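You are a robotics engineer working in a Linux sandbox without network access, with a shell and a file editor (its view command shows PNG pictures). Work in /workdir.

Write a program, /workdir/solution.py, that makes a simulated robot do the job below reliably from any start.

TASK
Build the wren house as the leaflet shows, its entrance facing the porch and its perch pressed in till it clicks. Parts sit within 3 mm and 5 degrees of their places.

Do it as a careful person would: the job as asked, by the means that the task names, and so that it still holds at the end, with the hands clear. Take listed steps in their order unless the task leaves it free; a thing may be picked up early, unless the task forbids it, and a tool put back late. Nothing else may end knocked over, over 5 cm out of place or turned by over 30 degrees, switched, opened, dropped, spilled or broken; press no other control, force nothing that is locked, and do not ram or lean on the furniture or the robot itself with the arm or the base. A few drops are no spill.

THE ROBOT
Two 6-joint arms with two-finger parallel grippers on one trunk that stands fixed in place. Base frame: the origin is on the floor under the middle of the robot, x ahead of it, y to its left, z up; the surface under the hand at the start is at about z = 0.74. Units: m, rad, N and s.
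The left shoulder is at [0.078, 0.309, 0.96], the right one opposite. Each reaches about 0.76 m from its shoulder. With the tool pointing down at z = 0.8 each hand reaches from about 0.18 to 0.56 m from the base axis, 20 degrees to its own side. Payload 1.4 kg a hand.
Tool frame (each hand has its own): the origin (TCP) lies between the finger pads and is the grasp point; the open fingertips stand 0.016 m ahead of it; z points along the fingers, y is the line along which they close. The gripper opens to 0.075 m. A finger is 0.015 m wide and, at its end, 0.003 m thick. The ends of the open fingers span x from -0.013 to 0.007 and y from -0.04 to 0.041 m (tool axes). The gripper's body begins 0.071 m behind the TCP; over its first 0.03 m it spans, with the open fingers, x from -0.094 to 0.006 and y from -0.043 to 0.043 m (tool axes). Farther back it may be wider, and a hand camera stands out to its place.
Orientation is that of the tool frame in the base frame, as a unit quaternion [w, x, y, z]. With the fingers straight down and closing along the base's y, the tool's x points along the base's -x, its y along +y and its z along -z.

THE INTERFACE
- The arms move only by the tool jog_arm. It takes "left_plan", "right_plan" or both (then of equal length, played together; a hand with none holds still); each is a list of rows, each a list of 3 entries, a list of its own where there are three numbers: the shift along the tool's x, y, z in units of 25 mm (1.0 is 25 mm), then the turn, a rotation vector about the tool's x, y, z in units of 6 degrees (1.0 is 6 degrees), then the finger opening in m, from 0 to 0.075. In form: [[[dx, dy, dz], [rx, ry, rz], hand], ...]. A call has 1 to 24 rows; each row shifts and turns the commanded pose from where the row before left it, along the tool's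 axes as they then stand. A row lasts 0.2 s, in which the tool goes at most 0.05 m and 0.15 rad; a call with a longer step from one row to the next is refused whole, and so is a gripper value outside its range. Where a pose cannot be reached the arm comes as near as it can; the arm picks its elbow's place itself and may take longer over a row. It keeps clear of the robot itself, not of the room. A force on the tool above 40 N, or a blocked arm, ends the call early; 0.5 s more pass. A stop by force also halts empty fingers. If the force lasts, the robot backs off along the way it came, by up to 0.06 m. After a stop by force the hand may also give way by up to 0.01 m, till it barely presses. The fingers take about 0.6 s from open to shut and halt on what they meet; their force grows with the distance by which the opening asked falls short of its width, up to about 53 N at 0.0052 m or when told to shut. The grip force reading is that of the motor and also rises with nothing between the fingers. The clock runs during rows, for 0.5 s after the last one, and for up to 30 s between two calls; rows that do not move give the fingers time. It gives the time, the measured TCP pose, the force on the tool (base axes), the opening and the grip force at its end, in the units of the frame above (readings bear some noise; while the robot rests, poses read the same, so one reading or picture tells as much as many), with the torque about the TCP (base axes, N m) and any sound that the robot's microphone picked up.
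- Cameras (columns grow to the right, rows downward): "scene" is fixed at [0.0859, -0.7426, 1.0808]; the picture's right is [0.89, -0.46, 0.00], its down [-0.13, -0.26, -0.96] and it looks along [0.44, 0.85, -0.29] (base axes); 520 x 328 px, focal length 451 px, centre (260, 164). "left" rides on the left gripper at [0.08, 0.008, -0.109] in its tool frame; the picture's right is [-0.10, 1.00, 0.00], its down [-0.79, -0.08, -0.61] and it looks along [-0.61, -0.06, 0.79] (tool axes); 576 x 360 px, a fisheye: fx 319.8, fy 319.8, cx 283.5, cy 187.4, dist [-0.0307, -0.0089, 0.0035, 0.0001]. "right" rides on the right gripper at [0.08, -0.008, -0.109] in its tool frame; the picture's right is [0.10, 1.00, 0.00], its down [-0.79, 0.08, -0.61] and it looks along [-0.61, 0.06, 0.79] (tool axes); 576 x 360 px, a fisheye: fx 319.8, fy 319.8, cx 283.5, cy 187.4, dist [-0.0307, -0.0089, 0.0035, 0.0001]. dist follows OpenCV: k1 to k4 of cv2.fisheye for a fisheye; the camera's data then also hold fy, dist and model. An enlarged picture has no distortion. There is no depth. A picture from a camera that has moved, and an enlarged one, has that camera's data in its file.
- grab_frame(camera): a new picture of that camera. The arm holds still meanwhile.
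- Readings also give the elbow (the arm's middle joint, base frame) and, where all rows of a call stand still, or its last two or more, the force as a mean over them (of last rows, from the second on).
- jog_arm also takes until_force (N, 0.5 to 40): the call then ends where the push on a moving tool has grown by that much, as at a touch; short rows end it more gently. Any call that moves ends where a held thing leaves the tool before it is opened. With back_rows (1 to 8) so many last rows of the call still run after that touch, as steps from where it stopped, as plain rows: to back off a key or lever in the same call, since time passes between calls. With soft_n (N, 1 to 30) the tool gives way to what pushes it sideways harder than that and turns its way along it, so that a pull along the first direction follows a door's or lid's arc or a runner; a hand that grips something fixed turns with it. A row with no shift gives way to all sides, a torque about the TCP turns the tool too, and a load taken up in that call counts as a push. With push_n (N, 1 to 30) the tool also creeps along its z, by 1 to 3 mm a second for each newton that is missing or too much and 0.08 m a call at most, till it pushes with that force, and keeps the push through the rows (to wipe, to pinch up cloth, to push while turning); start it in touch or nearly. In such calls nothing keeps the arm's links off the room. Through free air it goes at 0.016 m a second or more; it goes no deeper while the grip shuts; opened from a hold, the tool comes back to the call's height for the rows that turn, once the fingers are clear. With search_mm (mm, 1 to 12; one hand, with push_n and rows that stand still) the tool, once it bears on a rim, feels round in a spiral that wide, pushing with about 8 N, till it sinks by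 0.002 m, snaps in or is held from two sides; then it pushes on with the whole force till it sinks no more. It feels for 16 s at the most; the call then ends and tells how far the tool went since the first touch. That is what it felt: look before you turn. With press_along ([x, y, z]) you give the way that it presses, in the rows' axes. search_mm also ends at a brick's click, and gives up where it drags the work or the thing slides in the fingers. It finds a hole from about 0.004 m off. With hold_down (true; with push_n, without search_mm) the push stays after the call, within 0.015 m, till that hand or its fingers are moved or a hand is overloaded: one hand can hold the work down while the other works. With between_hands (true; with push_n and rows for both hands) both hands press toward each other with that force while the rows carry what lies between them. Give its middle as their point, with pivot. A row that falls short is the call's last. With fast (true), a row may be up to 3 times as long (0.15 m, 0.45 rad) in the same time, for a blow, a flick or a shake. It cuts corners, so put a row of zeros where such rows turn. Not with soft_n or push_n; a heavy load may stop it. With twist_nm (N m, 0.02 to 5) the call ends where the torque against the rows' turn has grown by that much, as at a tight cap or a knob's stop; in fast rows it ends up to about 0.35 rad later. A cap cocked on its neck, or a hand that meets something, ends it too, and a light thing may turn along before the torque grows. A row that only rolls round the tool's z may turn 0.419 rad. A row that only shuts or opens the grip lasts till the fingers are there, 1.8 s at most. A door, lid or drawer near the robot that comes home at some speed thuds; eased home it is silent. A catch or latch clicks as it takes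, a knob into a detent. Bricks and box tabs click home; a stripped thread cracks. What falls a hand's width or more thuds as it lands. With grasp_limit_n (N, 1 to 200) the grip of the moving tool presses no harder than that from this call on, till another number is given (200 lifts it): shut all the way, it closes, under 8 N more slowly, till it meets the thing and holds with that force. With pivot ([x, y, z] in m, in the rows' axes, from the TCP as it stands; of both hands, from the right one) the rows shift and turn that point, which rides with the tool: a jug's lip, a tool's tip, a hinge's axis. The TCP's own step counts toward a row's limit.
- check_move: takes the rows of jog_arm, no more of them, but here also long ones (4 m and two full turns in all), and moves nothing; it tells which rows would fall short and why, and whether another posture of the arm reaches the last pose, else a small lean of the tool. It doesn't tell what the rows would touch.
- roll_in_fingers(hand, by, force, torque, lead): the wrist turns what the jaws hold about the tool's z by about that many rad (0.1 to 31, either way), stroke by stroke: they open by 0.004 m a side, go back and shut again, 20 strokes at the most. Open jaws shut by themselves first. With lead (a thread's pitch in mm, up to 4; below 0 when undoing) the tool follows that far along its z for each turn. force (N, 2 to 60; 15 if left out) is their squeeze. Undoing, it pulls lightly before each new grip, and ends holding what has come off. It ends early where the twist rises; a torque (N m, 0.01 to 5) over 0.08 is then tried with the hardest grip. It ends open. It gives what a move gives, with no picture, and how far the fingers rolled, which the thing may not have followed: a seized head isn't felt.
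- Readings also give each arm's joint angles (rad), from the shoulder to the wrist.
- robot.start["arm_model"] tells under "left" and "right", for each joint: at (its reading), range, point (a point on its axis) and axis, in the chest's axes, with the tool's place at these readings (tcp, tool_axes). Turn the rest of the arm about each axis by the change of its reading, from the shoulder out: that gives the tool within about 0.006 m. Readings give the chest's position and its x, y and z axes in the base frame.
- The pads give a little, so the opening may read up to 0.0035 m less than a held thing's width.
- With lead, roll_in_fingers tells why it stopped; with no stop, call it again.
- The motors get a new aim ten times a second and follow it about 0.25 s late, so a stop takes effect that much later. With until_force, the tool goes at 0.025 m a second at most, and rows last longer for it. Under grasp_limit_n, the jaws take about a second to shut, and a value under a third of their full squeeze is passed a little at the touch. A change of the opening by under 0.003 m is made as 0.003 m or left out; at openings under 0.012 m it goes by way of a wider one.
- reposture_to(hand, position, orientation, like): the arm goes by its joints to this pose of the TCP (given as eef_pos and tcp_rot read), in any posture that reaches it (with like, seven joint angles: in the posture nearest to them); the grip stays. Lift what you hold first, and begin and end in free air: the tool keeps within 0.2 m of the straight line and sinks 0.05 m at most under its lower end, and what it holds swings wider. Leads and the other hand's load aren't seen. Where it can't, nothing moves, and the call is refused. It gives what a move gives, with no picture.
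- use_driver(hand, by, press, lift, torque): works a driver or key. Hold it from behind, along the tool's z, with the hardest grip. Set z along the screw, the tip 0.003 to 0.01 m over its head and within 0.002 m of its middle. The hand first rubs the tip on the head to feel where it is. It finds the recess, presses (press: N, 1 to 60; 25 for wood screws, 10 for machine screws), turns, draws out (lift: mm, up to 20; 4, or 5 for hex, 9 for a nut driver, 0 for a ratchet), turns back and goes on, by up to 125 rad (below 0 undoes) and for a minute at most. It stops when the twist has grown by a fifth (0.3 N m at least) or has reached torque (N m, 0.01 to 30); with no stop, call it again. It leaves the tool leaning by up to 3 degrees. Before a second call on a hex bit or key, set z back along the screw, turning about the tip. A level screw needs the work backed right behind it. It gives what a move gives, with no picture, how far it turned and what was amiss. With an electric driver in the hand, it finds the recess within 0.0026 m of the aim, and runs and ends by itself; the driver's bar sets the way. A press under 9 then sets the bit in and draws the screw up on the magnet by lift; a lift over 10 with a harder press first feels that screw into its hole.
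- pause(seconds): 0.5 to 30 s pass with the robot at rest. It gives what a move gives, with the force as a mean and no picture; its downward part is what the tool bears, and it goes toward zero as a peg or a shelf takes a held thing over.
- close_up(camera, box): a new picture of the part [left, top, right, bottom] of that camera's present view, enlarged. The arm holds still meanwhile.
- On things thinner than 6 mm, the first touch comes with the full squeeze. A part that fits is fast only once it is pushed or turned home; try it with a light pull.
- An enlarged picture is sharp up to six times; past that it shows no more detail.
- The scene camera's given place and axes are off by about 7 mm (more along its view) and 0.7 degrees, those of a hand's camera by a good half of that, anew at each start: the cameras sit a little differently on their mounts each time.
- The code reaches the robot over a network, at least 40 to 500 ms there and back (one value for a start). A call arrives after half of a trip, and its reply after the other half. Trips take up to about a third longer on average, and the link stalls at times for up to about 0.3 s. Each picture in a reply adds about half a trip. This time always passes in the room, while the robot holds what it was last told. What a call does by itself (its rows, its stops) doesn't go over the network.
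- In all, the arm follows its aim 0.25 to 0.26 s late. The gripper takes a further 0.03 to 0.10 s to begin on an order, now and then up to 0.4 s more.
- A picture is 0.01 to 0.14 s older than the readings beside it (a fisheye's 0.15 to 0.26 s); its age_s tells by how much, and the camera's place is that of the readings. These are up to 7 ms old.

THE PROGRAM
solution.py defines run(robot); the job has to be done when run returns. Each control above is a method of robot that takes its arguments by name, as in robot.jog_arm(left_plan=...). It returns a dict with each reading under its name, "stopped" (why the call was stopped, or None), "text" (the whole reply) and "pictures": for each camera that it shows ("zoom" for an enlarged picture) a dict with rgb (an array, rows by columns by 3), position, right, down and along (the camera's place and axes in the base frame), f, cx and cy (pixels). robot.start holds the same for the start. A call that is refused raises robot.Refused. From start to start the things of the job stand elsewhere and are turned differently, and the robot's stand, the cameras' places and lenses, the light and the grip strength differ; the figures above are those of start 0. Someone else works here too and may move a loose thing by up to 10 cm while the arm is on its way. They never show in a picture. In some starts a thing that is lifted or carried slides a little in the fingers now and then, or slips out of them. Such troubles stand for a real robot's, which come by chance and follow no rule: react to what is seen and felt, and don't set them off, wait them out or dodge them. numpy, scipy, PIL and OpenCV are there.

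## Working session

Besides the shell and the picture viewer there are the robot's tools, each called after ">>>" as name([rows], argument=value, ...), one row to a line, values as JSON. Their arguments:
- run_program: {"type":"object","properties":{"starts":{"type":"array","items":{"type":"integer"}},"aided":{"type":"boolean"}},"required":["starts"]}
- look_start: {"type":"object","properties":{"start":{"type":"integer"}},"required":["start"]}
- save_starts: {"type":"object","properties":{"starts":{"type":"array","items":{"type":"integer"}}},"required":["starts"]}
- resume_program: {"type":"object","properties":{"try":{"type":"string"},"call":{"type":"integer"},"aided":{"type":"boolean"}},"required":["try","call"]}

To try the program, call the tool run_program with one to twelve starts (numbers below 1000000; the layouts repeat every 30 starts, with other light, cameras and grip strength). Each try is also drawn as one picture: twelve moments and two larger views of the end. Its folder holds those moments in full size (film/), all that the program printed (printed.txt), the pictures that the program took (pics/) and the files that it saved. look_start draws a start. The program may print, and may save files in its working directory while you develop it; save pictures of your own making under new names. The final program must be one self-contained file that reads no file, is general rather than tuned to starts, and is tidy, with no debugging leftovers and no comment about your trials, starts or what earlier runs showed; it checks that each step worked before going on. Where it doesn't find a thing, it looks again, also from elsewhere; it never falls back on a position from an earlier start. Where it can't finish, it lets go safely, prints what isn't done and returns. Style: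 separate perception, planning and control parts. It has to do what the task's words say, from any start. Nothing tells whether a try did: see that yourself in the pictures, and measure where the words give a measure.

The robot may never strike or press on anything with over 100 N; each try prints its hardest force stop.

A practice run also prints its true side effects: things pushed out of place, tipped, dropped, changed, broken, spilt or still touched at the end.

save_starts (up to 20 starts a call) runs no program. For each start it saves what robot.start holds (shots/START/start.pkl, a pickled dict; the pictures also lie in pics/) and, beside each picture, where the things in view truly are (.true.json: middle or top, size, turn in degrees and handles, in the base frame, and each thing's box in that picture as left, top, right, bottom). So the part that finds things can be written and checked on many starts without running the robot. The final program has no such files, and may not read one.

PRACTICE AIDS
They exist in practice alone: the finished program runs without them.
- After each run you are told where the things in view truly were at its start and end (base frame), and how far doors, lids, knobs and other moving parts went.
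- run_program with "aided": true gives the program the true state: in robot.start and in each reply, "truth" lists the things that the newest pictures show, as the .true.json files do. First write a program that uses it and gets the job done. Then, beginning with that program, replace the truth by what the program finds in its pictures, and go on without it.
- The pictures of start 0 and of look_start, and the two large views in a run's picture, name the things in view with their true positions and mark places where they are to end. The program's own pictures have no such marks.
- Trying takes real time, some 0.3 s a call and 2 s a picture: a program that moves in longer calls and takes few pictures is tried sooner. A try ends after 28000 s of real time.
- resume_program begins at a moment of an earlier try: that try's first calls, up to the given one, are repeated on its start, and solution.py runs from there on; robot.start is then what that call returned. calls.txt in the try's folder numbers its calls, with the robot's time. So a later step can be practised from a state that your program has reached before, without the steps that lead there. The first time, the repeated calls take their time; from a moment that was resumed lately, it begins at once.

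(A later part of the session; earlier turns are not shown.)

```bash
cd /workdir; ls; wc -l src/*.py; cat src/h_job.py
```

```text
dev
mont.py
pics
runs
shots
solution.py
src
start0
   111 src/a_geometry.py
   258 src/b_parts.py
     6 src/build.py
   330 src/c_vision.py
   383 src/d_scene.py
   206 src/e_reach.py
   439 src/f_plan.py
   190 src/g_control.py
   307 src/h_job.py
  2230 total
from g_control import *

# ======================================================================================================================
# The job
# ======================================================================================================================


def overview(x, y, z, heading):
    return shift(x, y, z) @ turn("z", heading) @ DOWN


OVERVIEWS = {"right": [overview(330, -40, 955, 42), overview(415, -220, 960, 10), overview(235, -240, 980, 0)],
             "left": [overview(345, 130, 980, -28), overview(395, 340, 980, 0), overview(250, 340, 995, 0)]}
FINGERTIPS = np.array([(0, -15, 16), (0, 15, 16)]) * MM


class Builder:
    """Builds the house step by step, and looks after each step whether it worked."""

    def __init__(self, robot):
        self.control = Control(robot)
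        self.scene = self.control.scene
        self.planner = Planner(self.scene)
        self.site, self.place, self.attempts = None, None, 0

    # ---- moving and looking

    def go(self, hand, tool):
        self.control.follow(hand, self.planner.route(hand, tool))

    def park(self, hand):
        if travel(self.scene.tool(hand), PARKING[hand]) > 0.08:
            self.go(hand, PARKING[hand])

    def withdraw(self, hand, ways=None):
        scene = self.scene
        self.control.move(hand, self.planner.way_out(hand, scene.tool(hand), scene.gap[hand], ways, scene.load(hand))[0])

    def views(self, hand, *things):
        """A whole picture of a hand's camera, or an enlarged one where that holds all of the things."""
        points = np.vstack([apply(self.scene.where(thing), thing.shape.skin) for thing in things])
        return [self.control.look(hand, self.control.box_round(hand, points))]

    def see(self, hand, thing, views=None, twins=False):
        """Measures a thing that should be in view."""
        root = self.scene.root(thing)
        if self.scene.sight(views or self.views(hand, root, thing), thing, twins=twins) is None:
            self.scene.lose(root)
            raise Setback(f"the {root.shape.name} is not where it was")

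    def survey(self):
        views = []
        self.park("left")
        for hand, tools in OVERVIEWS.items():
            self.control.fingers(hand, OPEN)
            measured = False
            for tool in tools:
                self.go(hand, tool)
                views.append(self.control.look(hand))
                measured = measured or self.scene.find_fingers(self.control.look(hand, FINGER_BOX))
        self.scene.take_stock(views)

    def find(self, thing):
        """Searches for a thing: round its last place, if it had one, and then all over the bench."""
        scene, stations = self.scene, []
        hands = sorted(HANDS, key=lambda hand: scene.load(hand) is not None)
        if thing.local is not None:
            point = np.r_[scene.where(thing)[:2, 3], BENCH * MM]
            near = min(hands, key=lambda hand: np.linalg.norm(scene.tool(hand)[:3, 3] - point))
            stations += [(near, None)] + [(near, tool) for tool in self.planner.viewpoints(near, point)[:3]]
        stations += [(hand, tool) for hand in hands for tool in OVERVIEWS[hand]]
        for hand, tool in stations:
            try:
                if tool is not None:
                    self.park(OTHER[hand])
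                    self.go(hand, tool)
                    if scene.load(hand) is None:
                        self.control.fingers(hand, OPEN)
            except Setback:
                continue
            views = [self.control.look(hand)]
            for other in (scene.house, scene.rack, scene.tray):
                scene.sight(views, other)
            if scene.search(views, thing, RESTS[thing.shape]):
                return
        raise Setback(f"the {thing.shape.name} is not to be found")

    # ---- taking and letting go

    def take(self, thing, grip):
        """Shuts the fingers on a thing."""
        scene, control, hand = self.scene, self.control, grip.hand

        def miss():
            return np.abs(apply(scene.tool(hand), FINGERTIPS) - apply(scene.where(thing) @ grip.tool, FINGERTIPS)).max()

        self.park(OTHER[hand])
        planned = scene.where(thing) @ grip.tool
        hover = self.planner.way_out(hand, planned, grip.opening)[0]
        if scene.gap[hand] > grip.opening:
            control.fingers(hand, grip.opening)
        self.go(hand, hover)
        control.fingers(hand, grip.opening)
        self.see(hand, thing, twins=True)
        tool = scene.where(thing) @ grip.tool
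        if travel(planned, tool) > 0.025 or np.linalg.norm((tool - planned)[:3, 3]) > 0.012:
            raise Setback(f"the {thing.shape.name} lies otherwise than it seemed")
        hover = tool @ inv(planned) @ hover
        control.move(hand, hover, pose(tool[:3, :3], tool[:3, 3] + 0.005 * unit((hover - tool)[:3, 3])), step=0.01)
        self.see(hand, thing)
        control.settle(hand, scene.where(thing) @ grip.tool, miss, 0.001)
        control.fingers(hand, SHUT)
        if not -0.0035 < scene.gap[hand] - grip.width < 0.002:
            control.fingers(hand, grip.opening)
            control.move(hand, hover)
            raise Setback(f"the fingers missed the {thing.shape.name}")
        scene.grasp(thing, hand, grip.tool)

    def release(self, thing, opening=None):
        scene, hand = self.scene, thing.on
        T = scene.where(thing)
        scene.put(thing, None, T, doubt(2, 2))
        self.control.fingers(hand, opening or let_go(scene.gap[hand]))

    def see_at_house(self, part, hands):
        """Measures the house and a part at it with the cameras of these hands; tells whether the part was seen."""
        scene, seen = self.scene, dict.fromkeys((self.scene.house, part), False)
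        if part.held:
            scene.loosen_load(part.on)
        for hand in hands:
            views = self.views(hand, scene.house, part)
            seen[scene.house] |= scene.sight(views, scene.house) is not None
            if part.shape is PERCH:
                views = self.views(hand, part)
                scene.loosen_house(0.5)
                scene.sight(views, scene.house)
            seen[part] |= scene.sight(views, part) is not None
        if not seen[scene.house]:
            self.see(hands[-1], scene.house)
        return seen[part]

    def watch(self, part):
        """Brings the free hand's camera to bear on a held part and the house. Gives the hands that look at them."""
        hand = OTHER[part.on]
        self.control.fingers(hand, OPEN)
        for tool in self.planner.witnesses(part)[:3]:
            try:
                route = self.planner.route(hand, tool)
            except Setback:
                continue
            self.control.follow(hand, route)
            return [hand, part.on]
        return [part.on]

    # ---- the steps

    def lay_floor(self):
        """Slides the floor to where the hands can build on it."""
        scene, house = self.scene, self.scene.house
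        for site in self.planner.sites()[:12]:
            if site is None:
                self.site = scene.where(house)
                return
            try:
                grip, path = self.planner.slide(site)
            except Setback:
                continue
            self.take(house, grip)
            self.control.move(grip.hand, *(shift(z=0.5) @ path @ inv(house.local))[::-3][::-1], step=0.02)
            self.release(house, grip.opening)
            self.withdraw(grip.hand, [(0, 0, 1)])
            self.see(grip.hand, house)
            if max(apart(scene.where(house), site)) < 10 and self.planner.can_build():
                self.site = scene.where(house)
            return
        raise Setback("the floor can be brought nowhere to build on")

    def fetch(self, shape):
        part, self.place, grip = self.planner.errand(shape)
        self.take(part, grip)
        self.withdraw(grip.hand, [(0, 0, 1)])

    def lay_down(self, part):
        """Lays a part where it can be taken with a better grip."""
        scene, hand = self.scene, part.on
        scene.loosen_load(hand)
        scene.sight(self.views(hand, part), part)
        T = self.planner.stopover(part, self.planner.place_costs(part, self.place), hand, inv(part.local), scene.gap[hand])
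        if T is None:
            raise Setback(f"the {part.shape.name} can be laid down nowhere")
        self.go(hand, LIFT @ T @ inv(part.local))
        views = [self.control.look(hand)]
        for thing in (scene.tray, scene.house):
            scene.sight(views, thing)
        self.control.move(hand, shift(z=6) @ T @ inv(part.local))
        self.control.move(hand, shift(z=-1.5) @ T @ inv(part.local), step=0.002)
        self.release(part)
        self.withdraw(hand)

    def deliver(self, part):
        """Puts a held part into its place."""
        scene, control, hand, shape = self.scene, self.control, part.on, part.shape
        seat = self.planner.seat(part, self.place)
        if seat is None:
            return self.lay_down(part)
        fitting = Fitting(scene, part, seat)
        aside = ASIDE.get(shape, SAME)
        self.park(OTHER[hand])
        self.go(hand, fitting.tool(HOVER, aside))
        seen = self.see_at_house(part, [hand])
        if travel(scene.tool(hand), fitting.tool(HOVER, aside)) > 0.03:
            return
        hands = self.watch(part)
        if not self.see_at_house(part, hands) and not seen:
            raise Setback(f"the {shape.name} is not seen in the hand")
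        control.move(hand, fitting.tool(10, aside), fitting.tool(5, twist(twist_of(aside) / 4)))
        self.insert(fitting, hands)
        if shape is PERCH:
            self.press_perch(fitting)
        self.release(part)
        self.withdraw(hand)
        self.check(part, seat, [hand] if shape is PERCH else hands)

    def insert(self, fitting, hands):
        """Brings a part from just before its place into it, or the perch's tip into its hole."""
        scene, control, part, hand = self.scene, self.control, fitting.part, fitting.part.on
        depth = fitting.guided if part.shape is not PERCH else 4
        for dither in fitting.dithers():
            self.see_at_house(part, hands)
            control.settle(hand, fitting.tool(2, dither), lambda: fitting.miss(dither), 0.0007)
            control.move(hand, fitting.tool(-depth - 2, dither), step=0.003, until_force=10)
            scene.loosen_house(1 if part.shape is BEAM or part.shape in BOARDS else 3)
            if part.shape is PERCH:
                self.see_at_house(part, hands)
            if fitting.depth() > depth - 2.5:
                return
            control.move(hand, fitting.tool(5))
        raise Setback(f"the {part.shape.name} does not go in")

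    def press_perch(self, fitting):
        """Backs the house with the free hand and presses the perch home."""
        scene, control, perch = self.scene, self.control, fitting.part
        hand, backer = perch.on, OTHER[perch.on]
        control.fingers(backer, SHUT)
        backing = self.planner.backing(hand, scene.tool(hand))
        self.go(backer, scene.where(scene.house) @ shift(y=25) @ backing)
        scene.sight([control.look(backer)], scene.house)
        control.move(backer, scene.where(scene.house) @ shift(y=4) @ backing)
        control.move(backer, scene.where(scene.house) @ backing, step=0.002)
        along = scene.where(scene.house)[:3, 1]
        home = control.squeeze({hand: (perch.local[:3, 3], along), backer: (FINGERTIPS.mean(0), -along)})
        scene.loosen_house(3)
        self.withdraw(backer)
        if not home:
            control.move(hand, fitting.tool(8), step=0.003)
            scene.loosen_house(6)
            raise Setback("the perch does not click")

    def check(self, part, seat, hands):
        """Looks whether a part that was let go sits in its place."""
        scene = self.scene
        scene.put(part, None, scene.where(scene.house) @ seat, doubt(2, 2))
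        if not self.see_at_house(part, hands):
            scene.lose(part)
            raise Setback(f"the {part.shape.name} is not seen in its place")
        mm, degrees = min((apart(scene.where(scene.house) @ seat @ like, scene.where(part)) for like in LIKE_TURNS[part.shape]), key=sum)
        if mm > 2.5 or degrees > 4 and part.shape is not PERCH:
            raise Setback(f"the {part.shape.name} sits {mm:.1f} mm and {degrees:.1f} degrees off its place")
        scene.attach(part, seat)

    def left_to_do(self):
        left = list(LEAFLET_ORDER)
        for part in self.scene.parts:
            if part.on is self.scene.house:
                left.remove(part.shape)
        return left

    def step(self):
        scene, shape = self.scene, self.left_to_do()[0]
        needed = [scene.house, scene.rack] + [part for part in scene.parts if part.shape is shape]
        missing = [thing for thing in needed if thing.missing]
        held = [part for part in scene.parts if part.held]
        if missing:
            self.find(missing[0])
        elif held:
            self.deliver(held[0])
        elif self.site is None:
            self.lay_floor()
        else:
            self.fetch(shape)

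    def build(self):
        self.survey()
        setbacks = 0
        while self.left_to_do() and setbacks < 6:
            try:
                self.step()
            except Setback as setback:
                print(setback)
                setbacks += 1
        for hand in HANDS:
            self.withdraw(hand)
            self.park(hand)


def run(robot):
    Builder(robot).build()
```

```bash
cd /workdir; cat src/g_control.py; cat src/build.py; cat dev/hooks.py; cat dev/s.py
```

```text
from f_plan import *

# ======================================================================================================================
# Control: the arms, the fingers and the cameras
# ======================================================================================================================

OPEN, SHUT = 0.075, 0.0
FINGER_BOX = [118, 60, 458, 330]


def read_pose(reply, hand):
    w, x, y, z = reply[hand + "_tcp_rot"]
    return pose(Rotation.from_quat([x, y, z, w]).as_matrix(), reply[hand + "_eef_pos"])


class Drive:
    """The lost motion in an arm's joints: friction holds a motor back from its command, and play a link from its
    motor, whose angle is read."""

    FRICTION = np.radians([0.05, 0.17, 0.08, 0.23, 0.3, 0.22])
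    PLAY = np.radians([0.15, 0.04, 0.01, 0.01, 0.04, 0.03])

    def __init__(self, reading):
        self.reading, self.drag, self.slack = reading, np.zeros(6), np.zeros(6)

    @property
    def angles(self):
        return self.reading - self.slack

    def steps(self, path):
        """The steps of the command that take the links along a path of angles."""
        steps, lost = np.diff(np.vstack([self.angles, path]), axis=0), self.drag + self.slack
        for step in steps:
            more = (np.sign(step) * (self.FRICTION + self.PLAY) - lost) * np.minimum(np.abs(step) / np.radians(0.04), 1)
            lost += more
            step += more
        return steps

    def note(self, reading, steps=()):
        """Takes in a reading and the steps that the command has made since the last one."""
        motions = np.zeros((len(steps) + 1, 6))
        for motion, step in zip(motions, steps):
            drag = np.clip(self.drag + step, -self.FRICTION, self.FRICTION)
            motion[:], self.drag = step - (drag - self.drag), drag
        surplus, shares = reading - self.reading - motions.sum(0), np.abs(motions) + 1e-9
        for motion in motions + surplus * shares / shares.sum(0):
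            self.slack = np.clip(self.slack + motion, -self.PLAY, self.PLAY)
        self.reading, self.drag = reading, np.clip(self.drag - surplus / 2, -self.FRICTION, self.FRICTION)


class Control:
    """Talks to the robot and passes its readings on to the scene. The poses that it is given are true ones."""

    PUSHES = (0, 12, 18, 24, 30, 35)

    def __init__(self, robot):
        self.robot, start = robot, robot.start
        self.mounts = {hand: inv(read_pose(start, hand)) @ camera_of(start["pictures"][hand]) for hand in HANDS}
        lenses = {hand: View(start["pictures"][hand], (0, 0), hand, None, OPEN) for hand in HANDS}
        self.scene = Scene({hand: Kinematics(start, hand) for hand in HANDS}, self.mounts, lenses)
        self.first_pictures = {hand: [start["pictures"][hand]] for hand in HANDS}
        self.casts = {}
        self.openings = {hand: float(np.clip(start[hand + "_finger_gap"], SHUT, OPEN)) for hand in HANDS}
        self.drives = {hand: Drive(self.scene.arms[hand].inverse(read_pose(start, hand))[0]) for hand in HANDS}
        self._note(start, {})

    def _note(self, reply, steps):
        self.reply = reply
        for hand, drive in self.drives.items():
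            drive.note(self.scene.arms[hand].inverse(read_pose(reply, hand))[0], steps.get(hand, ()))
            if reply.get("stopped"):
                drive.drag[:] = 0
            self.scene.arm_moved(hand, drive.angles)
            self.scene.gap[hand] = max(reply[hand + "_finger_gap"], 0.0)

    def _jog(self, commands, **options):
        """One call, which takes the command of each hand named from the first of its joint angles through the others."""
        plans = {}
        for hand, angles in commands.items():
            tools = self.scene.arms[hand].forward(angles)
            twists = np.array([twist_of(step) for step in inv(tools[:-1]) @ tools[1:]]).round(7)
            plans[hand + "_plan"] = [[(x[:3] / 0.025).tolist(), (x[3:] / np.radians(6)).tolist(), self.openings[hand]] for x in twists]
        try:
            reply = self.robot.jog_arm(**plans, **options)
        except self.robot.Refused as refusal:
            raise Setback(f"a move was refused: {refusal}")
        self._note(reply, {} if reply["stopped"] else {hand: np.diff(angles, axis=0) for hand, angles in commands.items()})
        self._check_loads()
        return not reply["stopped"]

    def _play(self, hand, path, **options):
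        """Takes an arm along a path of joint angles, one set for each row; tells whether it ran through."""
        drive = self.drives[hand]
        steps = drive.steps(path)
        return all(self._jog({hand: np.cumsum(np.vstack([drive.reading, steps[first:first + 24]]), axis=0)}, **options)
                   for first in range(0, len(steps), 24))

    def _check_loads(self):
        for hand in HANDS:
            load = self.scene.load(hand)
            if load is not None and self.openings[hand] == SHUT and self.scene.gap[hand] < 0.003:
                self.scene.lose(load)
                raise Setback(f"the {load.shape.name} slipped out of the fingers")

    def follow(self, hand, way):
        """Goes along a route, easing into and out of each of its legs."""
        arm, path = self.scene.arms[hand], []
        longest = np.array([0.03 if self.scene.load(hand) else 0.04, 0.13])
        for a, b in zip(way, way[1:]):
            tools = arm.forward(np.linspace(a, b, 13))
            steps = np.array([twist_of(step) for step in inv(tools[:-1]) @ tools[1:]]).reshape(-1, 2, 3)
            rows = 12 * (np.linalg.norm(steps, axis=2) / longest).max()
            count = np.arange(1, int(np.ceil(rows)) + 3)
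            shares = np.minimum(np.minimum(count, count[::-1]), 3)
            path += list(a + np.cumsum(shares)[:, None] / shares.sum() * (b - a))
        if not self._play(hand, path + path[-1:]):
            raise Setback(f"the {hand} arm was stopped on its way: {self.reply['stopped']}")

    def line(self, hand, tools, step):
        """Joint readings on straight lines through these poses of a tool, at most step apart."""
        now = self.scene.tool(hand)
        poses = []
        for T in tools:
            poses += list(between(now, T, int(max(travel(now, T) / step, apart(now, T)[1] / 6)) + 1))
            now = T
        if self.scene.margin(hand, np.array(poses)).min() < 0.3:
            raise Setback("a straight move is out of reach")
        return self.scene.angles(hand, np.array(poses))

    def move(self, hand, *tools, step=0.012, **options):
        """Goes straight to one pose after another; tells whether nothing stopped it."""
        path = list(self.line(hand, tools, step))
        return self._play(hand, path + path[-1:], **options)

    def settle(self, hand, tool, miss, tolerance):
        """Goes straight to a pose and corrects till miss() is within the tolerance, or nearly so after some tries."""
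        for count in range(10):
            if not self.move(hand, tool):
                raise Setback(f"the {hand} hand met something: {self.reply['stopped']}")
            if miss() < tolerance * (1 + count ** 2 / 30):
                break

    def squeeze(self, pushes):
        """Each hand named pushes at a point of its tool's frame in a direction, harder and harder till a snap is
        heard, and eases off again. Tells whether it was heard."""
        rests = {hand: self.drives[hand].reading for hand in pushes}
        gives = {hand: self.scene.arms[hand].give(rests[hand], *push) for hand, push in pushes.items()}

        def ramp(newtons, to):
            forces = np.r_[np.linspace(newtons, to, 2 + abs(to - newtons) // 3), to, to]
            return self._jog({hand: rests[hand] + np.outer(forces, gives[hand]) for hand in pushes})

        for newtons, to in zip(self.PUSHES, self.PUSHES[1:]):
            ran = ramp(newtons, to)
            heard = any(sound in self.reply["text"] for sound in ("snap", "click"))
            if heard or not ran:
                break
        if ran:
            ramp(to, 0)
        return heard

    def fingers(self, hand, opening):
        opening = float(min(opening, OPEN))
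        if opening != self.openings[hand]:
            self.openings[hand] = opening
            self._play(hand, [self.scene.q[hand]])

    def force(self, hand):
        return np.array(self.reply.get(hand + "_mean force", self.reply[hand + "_force"]))

    def box_round(self, hand, points):
        """The part of a hand's picture that shows these points, or None if that is most of it."""
        lens = self.scene.lenses[hand]
        pixels = lens.project(apply(inv(self.scene.tool(hand) @ self.scene.mounts[hand]), points))
        half = np.maximum((pixels.max(0) - pixels.min(0)).max() / 2 + 30, 90)
        if 2 * half > lens.size[1] - 20:
            return None
        middle = np.clip((pixels.max(0) + pixels.min(0)) / 2, half, lens.size - half)
        return [int(v) for v in np.r_[middle - half, middle + half]]

    def look(self, hand, box=None):
        """A view from a hand's camera, whole or of that box."""
        reply = self.robot.grab_frame(camera=hand) if box is None else self.robot.close_up(camera=hand, box=box)
        picture = reply["pictures"][hand if box is None else "zoom"]
        if len(self.first_pictures[hand]) < 4:
            self.first_pictures[hand].append(picture)
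            self.casts[hand] = colour_cast(self.first_pictures[hand])
        self.drives[hand].note(self.scene.arms[hand].inverse(camera_of(picture) @ inv(self.mounts[hand]))[0])
        self.scene.arm_moved(hand, self.drives[hand].angles)
        return View(picture, self.casts[hand], hand, self.scene.q[hand], self.scene.gap[hand])
"""Joins the modules into one file: python build.py OUT [dev]"""
import glob, re, sys
parts=[re.sub(r'^from [a-z]_\w+ import \*\n','',open(f).read(),flags=re.M).strip('\n') for f in sorted(glob.glob('/workdir/src/[a-z]_*.py'))]
text='\n\n\n'.join(parts)+'\n'
if 'dev' in sys.argv[2:]: text+='\n\nimport sys; sys.path.insert(0,"/workdir/dev"); import hooks; run = hooks.wrap(globals())\n'
open(sys.argv[1],'w').write(text); print(text.count('\n'),'lines')
"""Development hooks: log calls, draw fits."""
import sys,time,pickle,traceback,cv2,numpy as np,os
def wrap(G):
    run0=G['run']; np.set_printoptions(precision=1,suppress=True,linewidth=220)
    def run(robot):
        out=sys.stdout; log=open('log.txt','w',buffering=1); sys.stdout=log; os.makedirs('v',exist_ok=True)
        S={'n':0,'b':None,'calls':0}; MM=1e-3
        def md(x): return np.r_[x[:3]*1e3,np.degrees(x[3:])]
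        def nm(a):
            if isinstance(a,G['Thing']): return a.shape.name
            if isinstance(a,G['Shape']): return a.name
            if isinstance(a,str): return a
            if isinstance(a,G['Grip']): return 'grip%s'%md(G['twist_of'](a.tool))
            return ''
        def trace(cls,name):
            f=getattr(cls,name,None)
            if f is None: return
            def g(self,*a,**k):
                S['b']=self; print('%6.1f #%d %s %s'%(self.control.reply['time'],S['calls'],name.upper(),' '.join(nm(x) for x in a)))
                if name in('fetch','deliver','lay_floor','find') and G.get('STOP_AT') and G['STOP_AT'](name,a): raise KeyboardInterrupt
                return f(self,*a,**k)
            setattr(cls,name,g)
        for n,f in list(vars(G['Builder']).items()):
            if callable(f) and n not in('__init__','go','views','see','see_at_house','left_to_do','step','park'): trace(G['Builder'],n)
        depth=G['Fitting'].depth
        def _depth(self):
            d=depth(self); print('   => depth %.1f of %.0f offsets'%(d,self.guided),(self.offsets()*1e3).ravel()); return d
        G['Fitting'].depth=_depth
        attach=G['Scene'].attach
        def _attach(self,part,place):
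            print('   => placed',part.shape.name,min((md(G['twist_of'](G['inv'](self.where(self.house)@place@l)@self.where(part))) for l in G['LIKE_TURNS'][part.shape]),key=lambda x:abs(x).sum())); attach(self,part,place)
        G['Scene'].attach=_attach
        note=G['Control']._note
        def _note(self,r,steps):
            q0=dict(self.scene.q); note(self,r,steps); S['calls']+=1
            extra=[l for l in r['text'].split('\n') if not l.startswith(('left_','right_','time','chest','left joints','right joints'))]
            for h in G['HANDS']:
                if h in S.get('hands',()):
                    T=self.scene.tool(h); e=md(G['twist_of'](G['inv'](self.scene.tool(h,S['goal'][h]))@T))
                    print('       %s p%s lag%s F%s gap %.1f %s'%(h[0],T[:3,3]*1e3,e,self.force(h),self.scene.gap[h]*1e3,S.get('opt') or ''),(r['stopped'] or '')[:70],' / '.join(e for e in extra if not e.startswith('stopped')))
        G['Control']._note=_note
        jog=G['Control']._jog
        def _jog(self,commands,**k):
            S['hands']=list(commands); S['opt']='U' if k else ''
            if len(commands)>1: S['goal']={h:self.scene.q[h] for h in commands}
            return jog(self,commands,**k)
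        G['Control']._jog=_jog
        play=G['Control']._play
        def _play(self,hand,path,**k):
            S['goal']={hand:np.array(path[-1])}
            return play(self,hand,path,**k)
        G['Control']._play=_play
        weigh=G['Scene']._accept
        def _accept(self,hand,thing,fit):
            S['odd']=-1 if thing.missing else self._weigh(hand,thing,fit)[1]; return weigh(self,hand,thing,fit)
        G['Scene']._accept=_accept
        look=G['Control'].look
        def _look(self,hand,box=None):
            v=look(self,hand,box); v.cast=self.casts[hand]; v.gap=self.scene.gap[hand]; S['n']+=1; S['calls']+=1; v.n=S['n']; v.im=np.clip(v.rgb,0,255).astype(np.uint8).copy(); cv2.imwrite('v/%03d.jpg'%v.n,v.im[...,::-1]); return v
        G['Control'].look=_look
        def draw(f):
            for o in f.outlines:
                v=o.view; miss,w,_=o.match(f.pose,0); px=v.project(G['apply'](o.to_camera@f.pose,o.points))
                for p,m,ww,c in zip(px,miss,w,o.crease):
                    ok=abs(m)<1.3 and ww>0.03
                    if ok or not c: cv2.circle(v.im,tuple(np.round(np.clip(p,-9e3,9e3)*16).astype(int).tolist()),12,(0,255,0) if ok else (255,0,255),-1,cv2.LINE_AA,4)
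                cv2.imwrite('v/%03d.jpg'%v.n,v.im[...,::-1])
        fit0=G['Scene']._fit
        def _fit(self,*a,**k):
            f=fit0(self,*a,**k); S.setdefault('fits',[]).append(f); return f
        G['Scene']._fit=_fit
        def seen(name):
            f0=getattr(G['Scene'],name)
            def g(self,views,thing,*a,**k):
                root=self.root(thing); S['fits']=[]; h=views[0].hand; miss=root.missing
                if name=='sight' and miss: return None
                before=None if root.local is None else G['inv'](self.tool(h,views[0].q))@self.where(root)
                if os.path.exists('/workdir/dev/KEEP') and S['n']>10:
                    pickle.dump(dict(name=name,views=[{k:getattr(v,k) for k in('n','hand','q','cast','gap')} for v in views],state=dump(self),thing=self.things.index(thing)),open('v/%03d_%s_%d.pkl'%(views[0].n,name,self.things.index(thing)),'wb'))
                f=f0(self,views,thing,*a,**k); best=f or max(S['fits'],key=lambda f:f.merit,default=None)
                d='' if f is None or before is None else md(G['twist_of'](G['inv'](before)@G['inv'](self.tool(h,views[0].q))@self.where(root)))
                if best is not None and (f or name=='sight'): draw(best)
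                if best is not None and (best.count>25 or f): print('         v%03d%s %s %s %s %.2f/%d'%(f.outlines[0].view.n if f else views[0].n,(f.outlines[0].view if f else views[0]).hand[0],name,root.shape.name,'ok' if f else 'FAIL',best.share,best.count),d,'s%.0f'%S.get('odd',0) if f else '')
                return f
            setattr(G['Scene'],name,g)
        def dump(sc):
            return dict(errors=sc.errors,cov=sc.covariance,q=sc.q,gap=sc.gap,mounts=sc.mounts,things=[(t.on if not isinstance(t.on,G['Thing']) else sc.things.index(t.on),t.local,t.missing) for t in sc.things])
        for n in('sight','search','search_wide'): seen(n)
        ff=G['Scene'].find_fingers
        def find_fingers(self,v):
            m=self.mounts[v.hand]; r=ff(self,v); print('         v%03d fingers'%v.n,r,md(G['twist_of'](G['inv'](m)@self.mounts[v.hand]))); return r
        G['Scene'].find_fingers=find_fingers
        def say(*a,**k):
            print('!!',*a,**k); print(*a,file=out,**k)
        G['print']=say
        pickle.dump(robot.start,open('start.pkl','wb'))
        t0=time.process_time()
        try: run0(robot)
        except KeyboardInterrupt: pass
        except Exception: traceback.print_exc(file=log); print(traceback.format_exc()[-300:],file=out)
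        if S['b']:
            sc=S['b'].scene; pickle.dump(dump(sc),open('end.pkl','wb'))
            print('errors',{h:np.degrees(sc.errors[h][:12]) for h in sc.errors},'cpu',time.process_time()-t0)
        sys.stdout=out
    return run
"""python s.py RUN [level]: short digest of the logs of a run."""
import sys,glob,re
lv=int(sys.argv[2]) if len(sys.argv)>2 else 0
for d in sorted(glob.glob('/workdir/runs/'+sys.argv[1]+'*')):
    L=[re.sub(' +',' ',l.strip()).replace('[ ','[').replace(' ]',']').replace('-0.]','0]').replace('-0. ','0 ').replace('. ',' ') for l in open(d+'/log.txt')]
    out=[]; tries=0
    for l in L:
        if l.startswith('=> depth'):
            tries+=1
            if lv: out.append('\n  '+l)
        elif l.startswith('=> placed'):
            v=[abs(float(x)) for x in l[l.index('[')+1:-1].split()]
            out.append(('\n  '+l) if lv else ' %s%s(%.1f,%.1f)'%(l.split()[2][:3],'' if tries==1 else 'x%d'%tries,max(v[:3]),max(v[3:]))); tries=0
        elif l.startswith('!!'): out.append('\n  '+last+' '+l+'\n  ')
        elif 'Error' in l: out.append('\n  '+l)
        elif 'LAY_DOWN' in l: out.append(' laydown')
        elif 'heard' in l and l[0]!='l' or 'heard' in l and 'snap' not in l: out.append(' <'+l[l.index('heard')+7:]+'>')
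        elif lv>1 and l.startswith('v') and not 'rack' in l: out.append('\n    '+l)
        elif lv and re.search('INSERT|WATCH|CHECK|PRESS|TAKE',l): out.append('\n '+l[:40])
        if re.match(r'[\d.]+ #',l): last=' '.join(l.split()[:3])
    print(d.split('/')[-1],''.join(out).rstrip(),'|',last)
```

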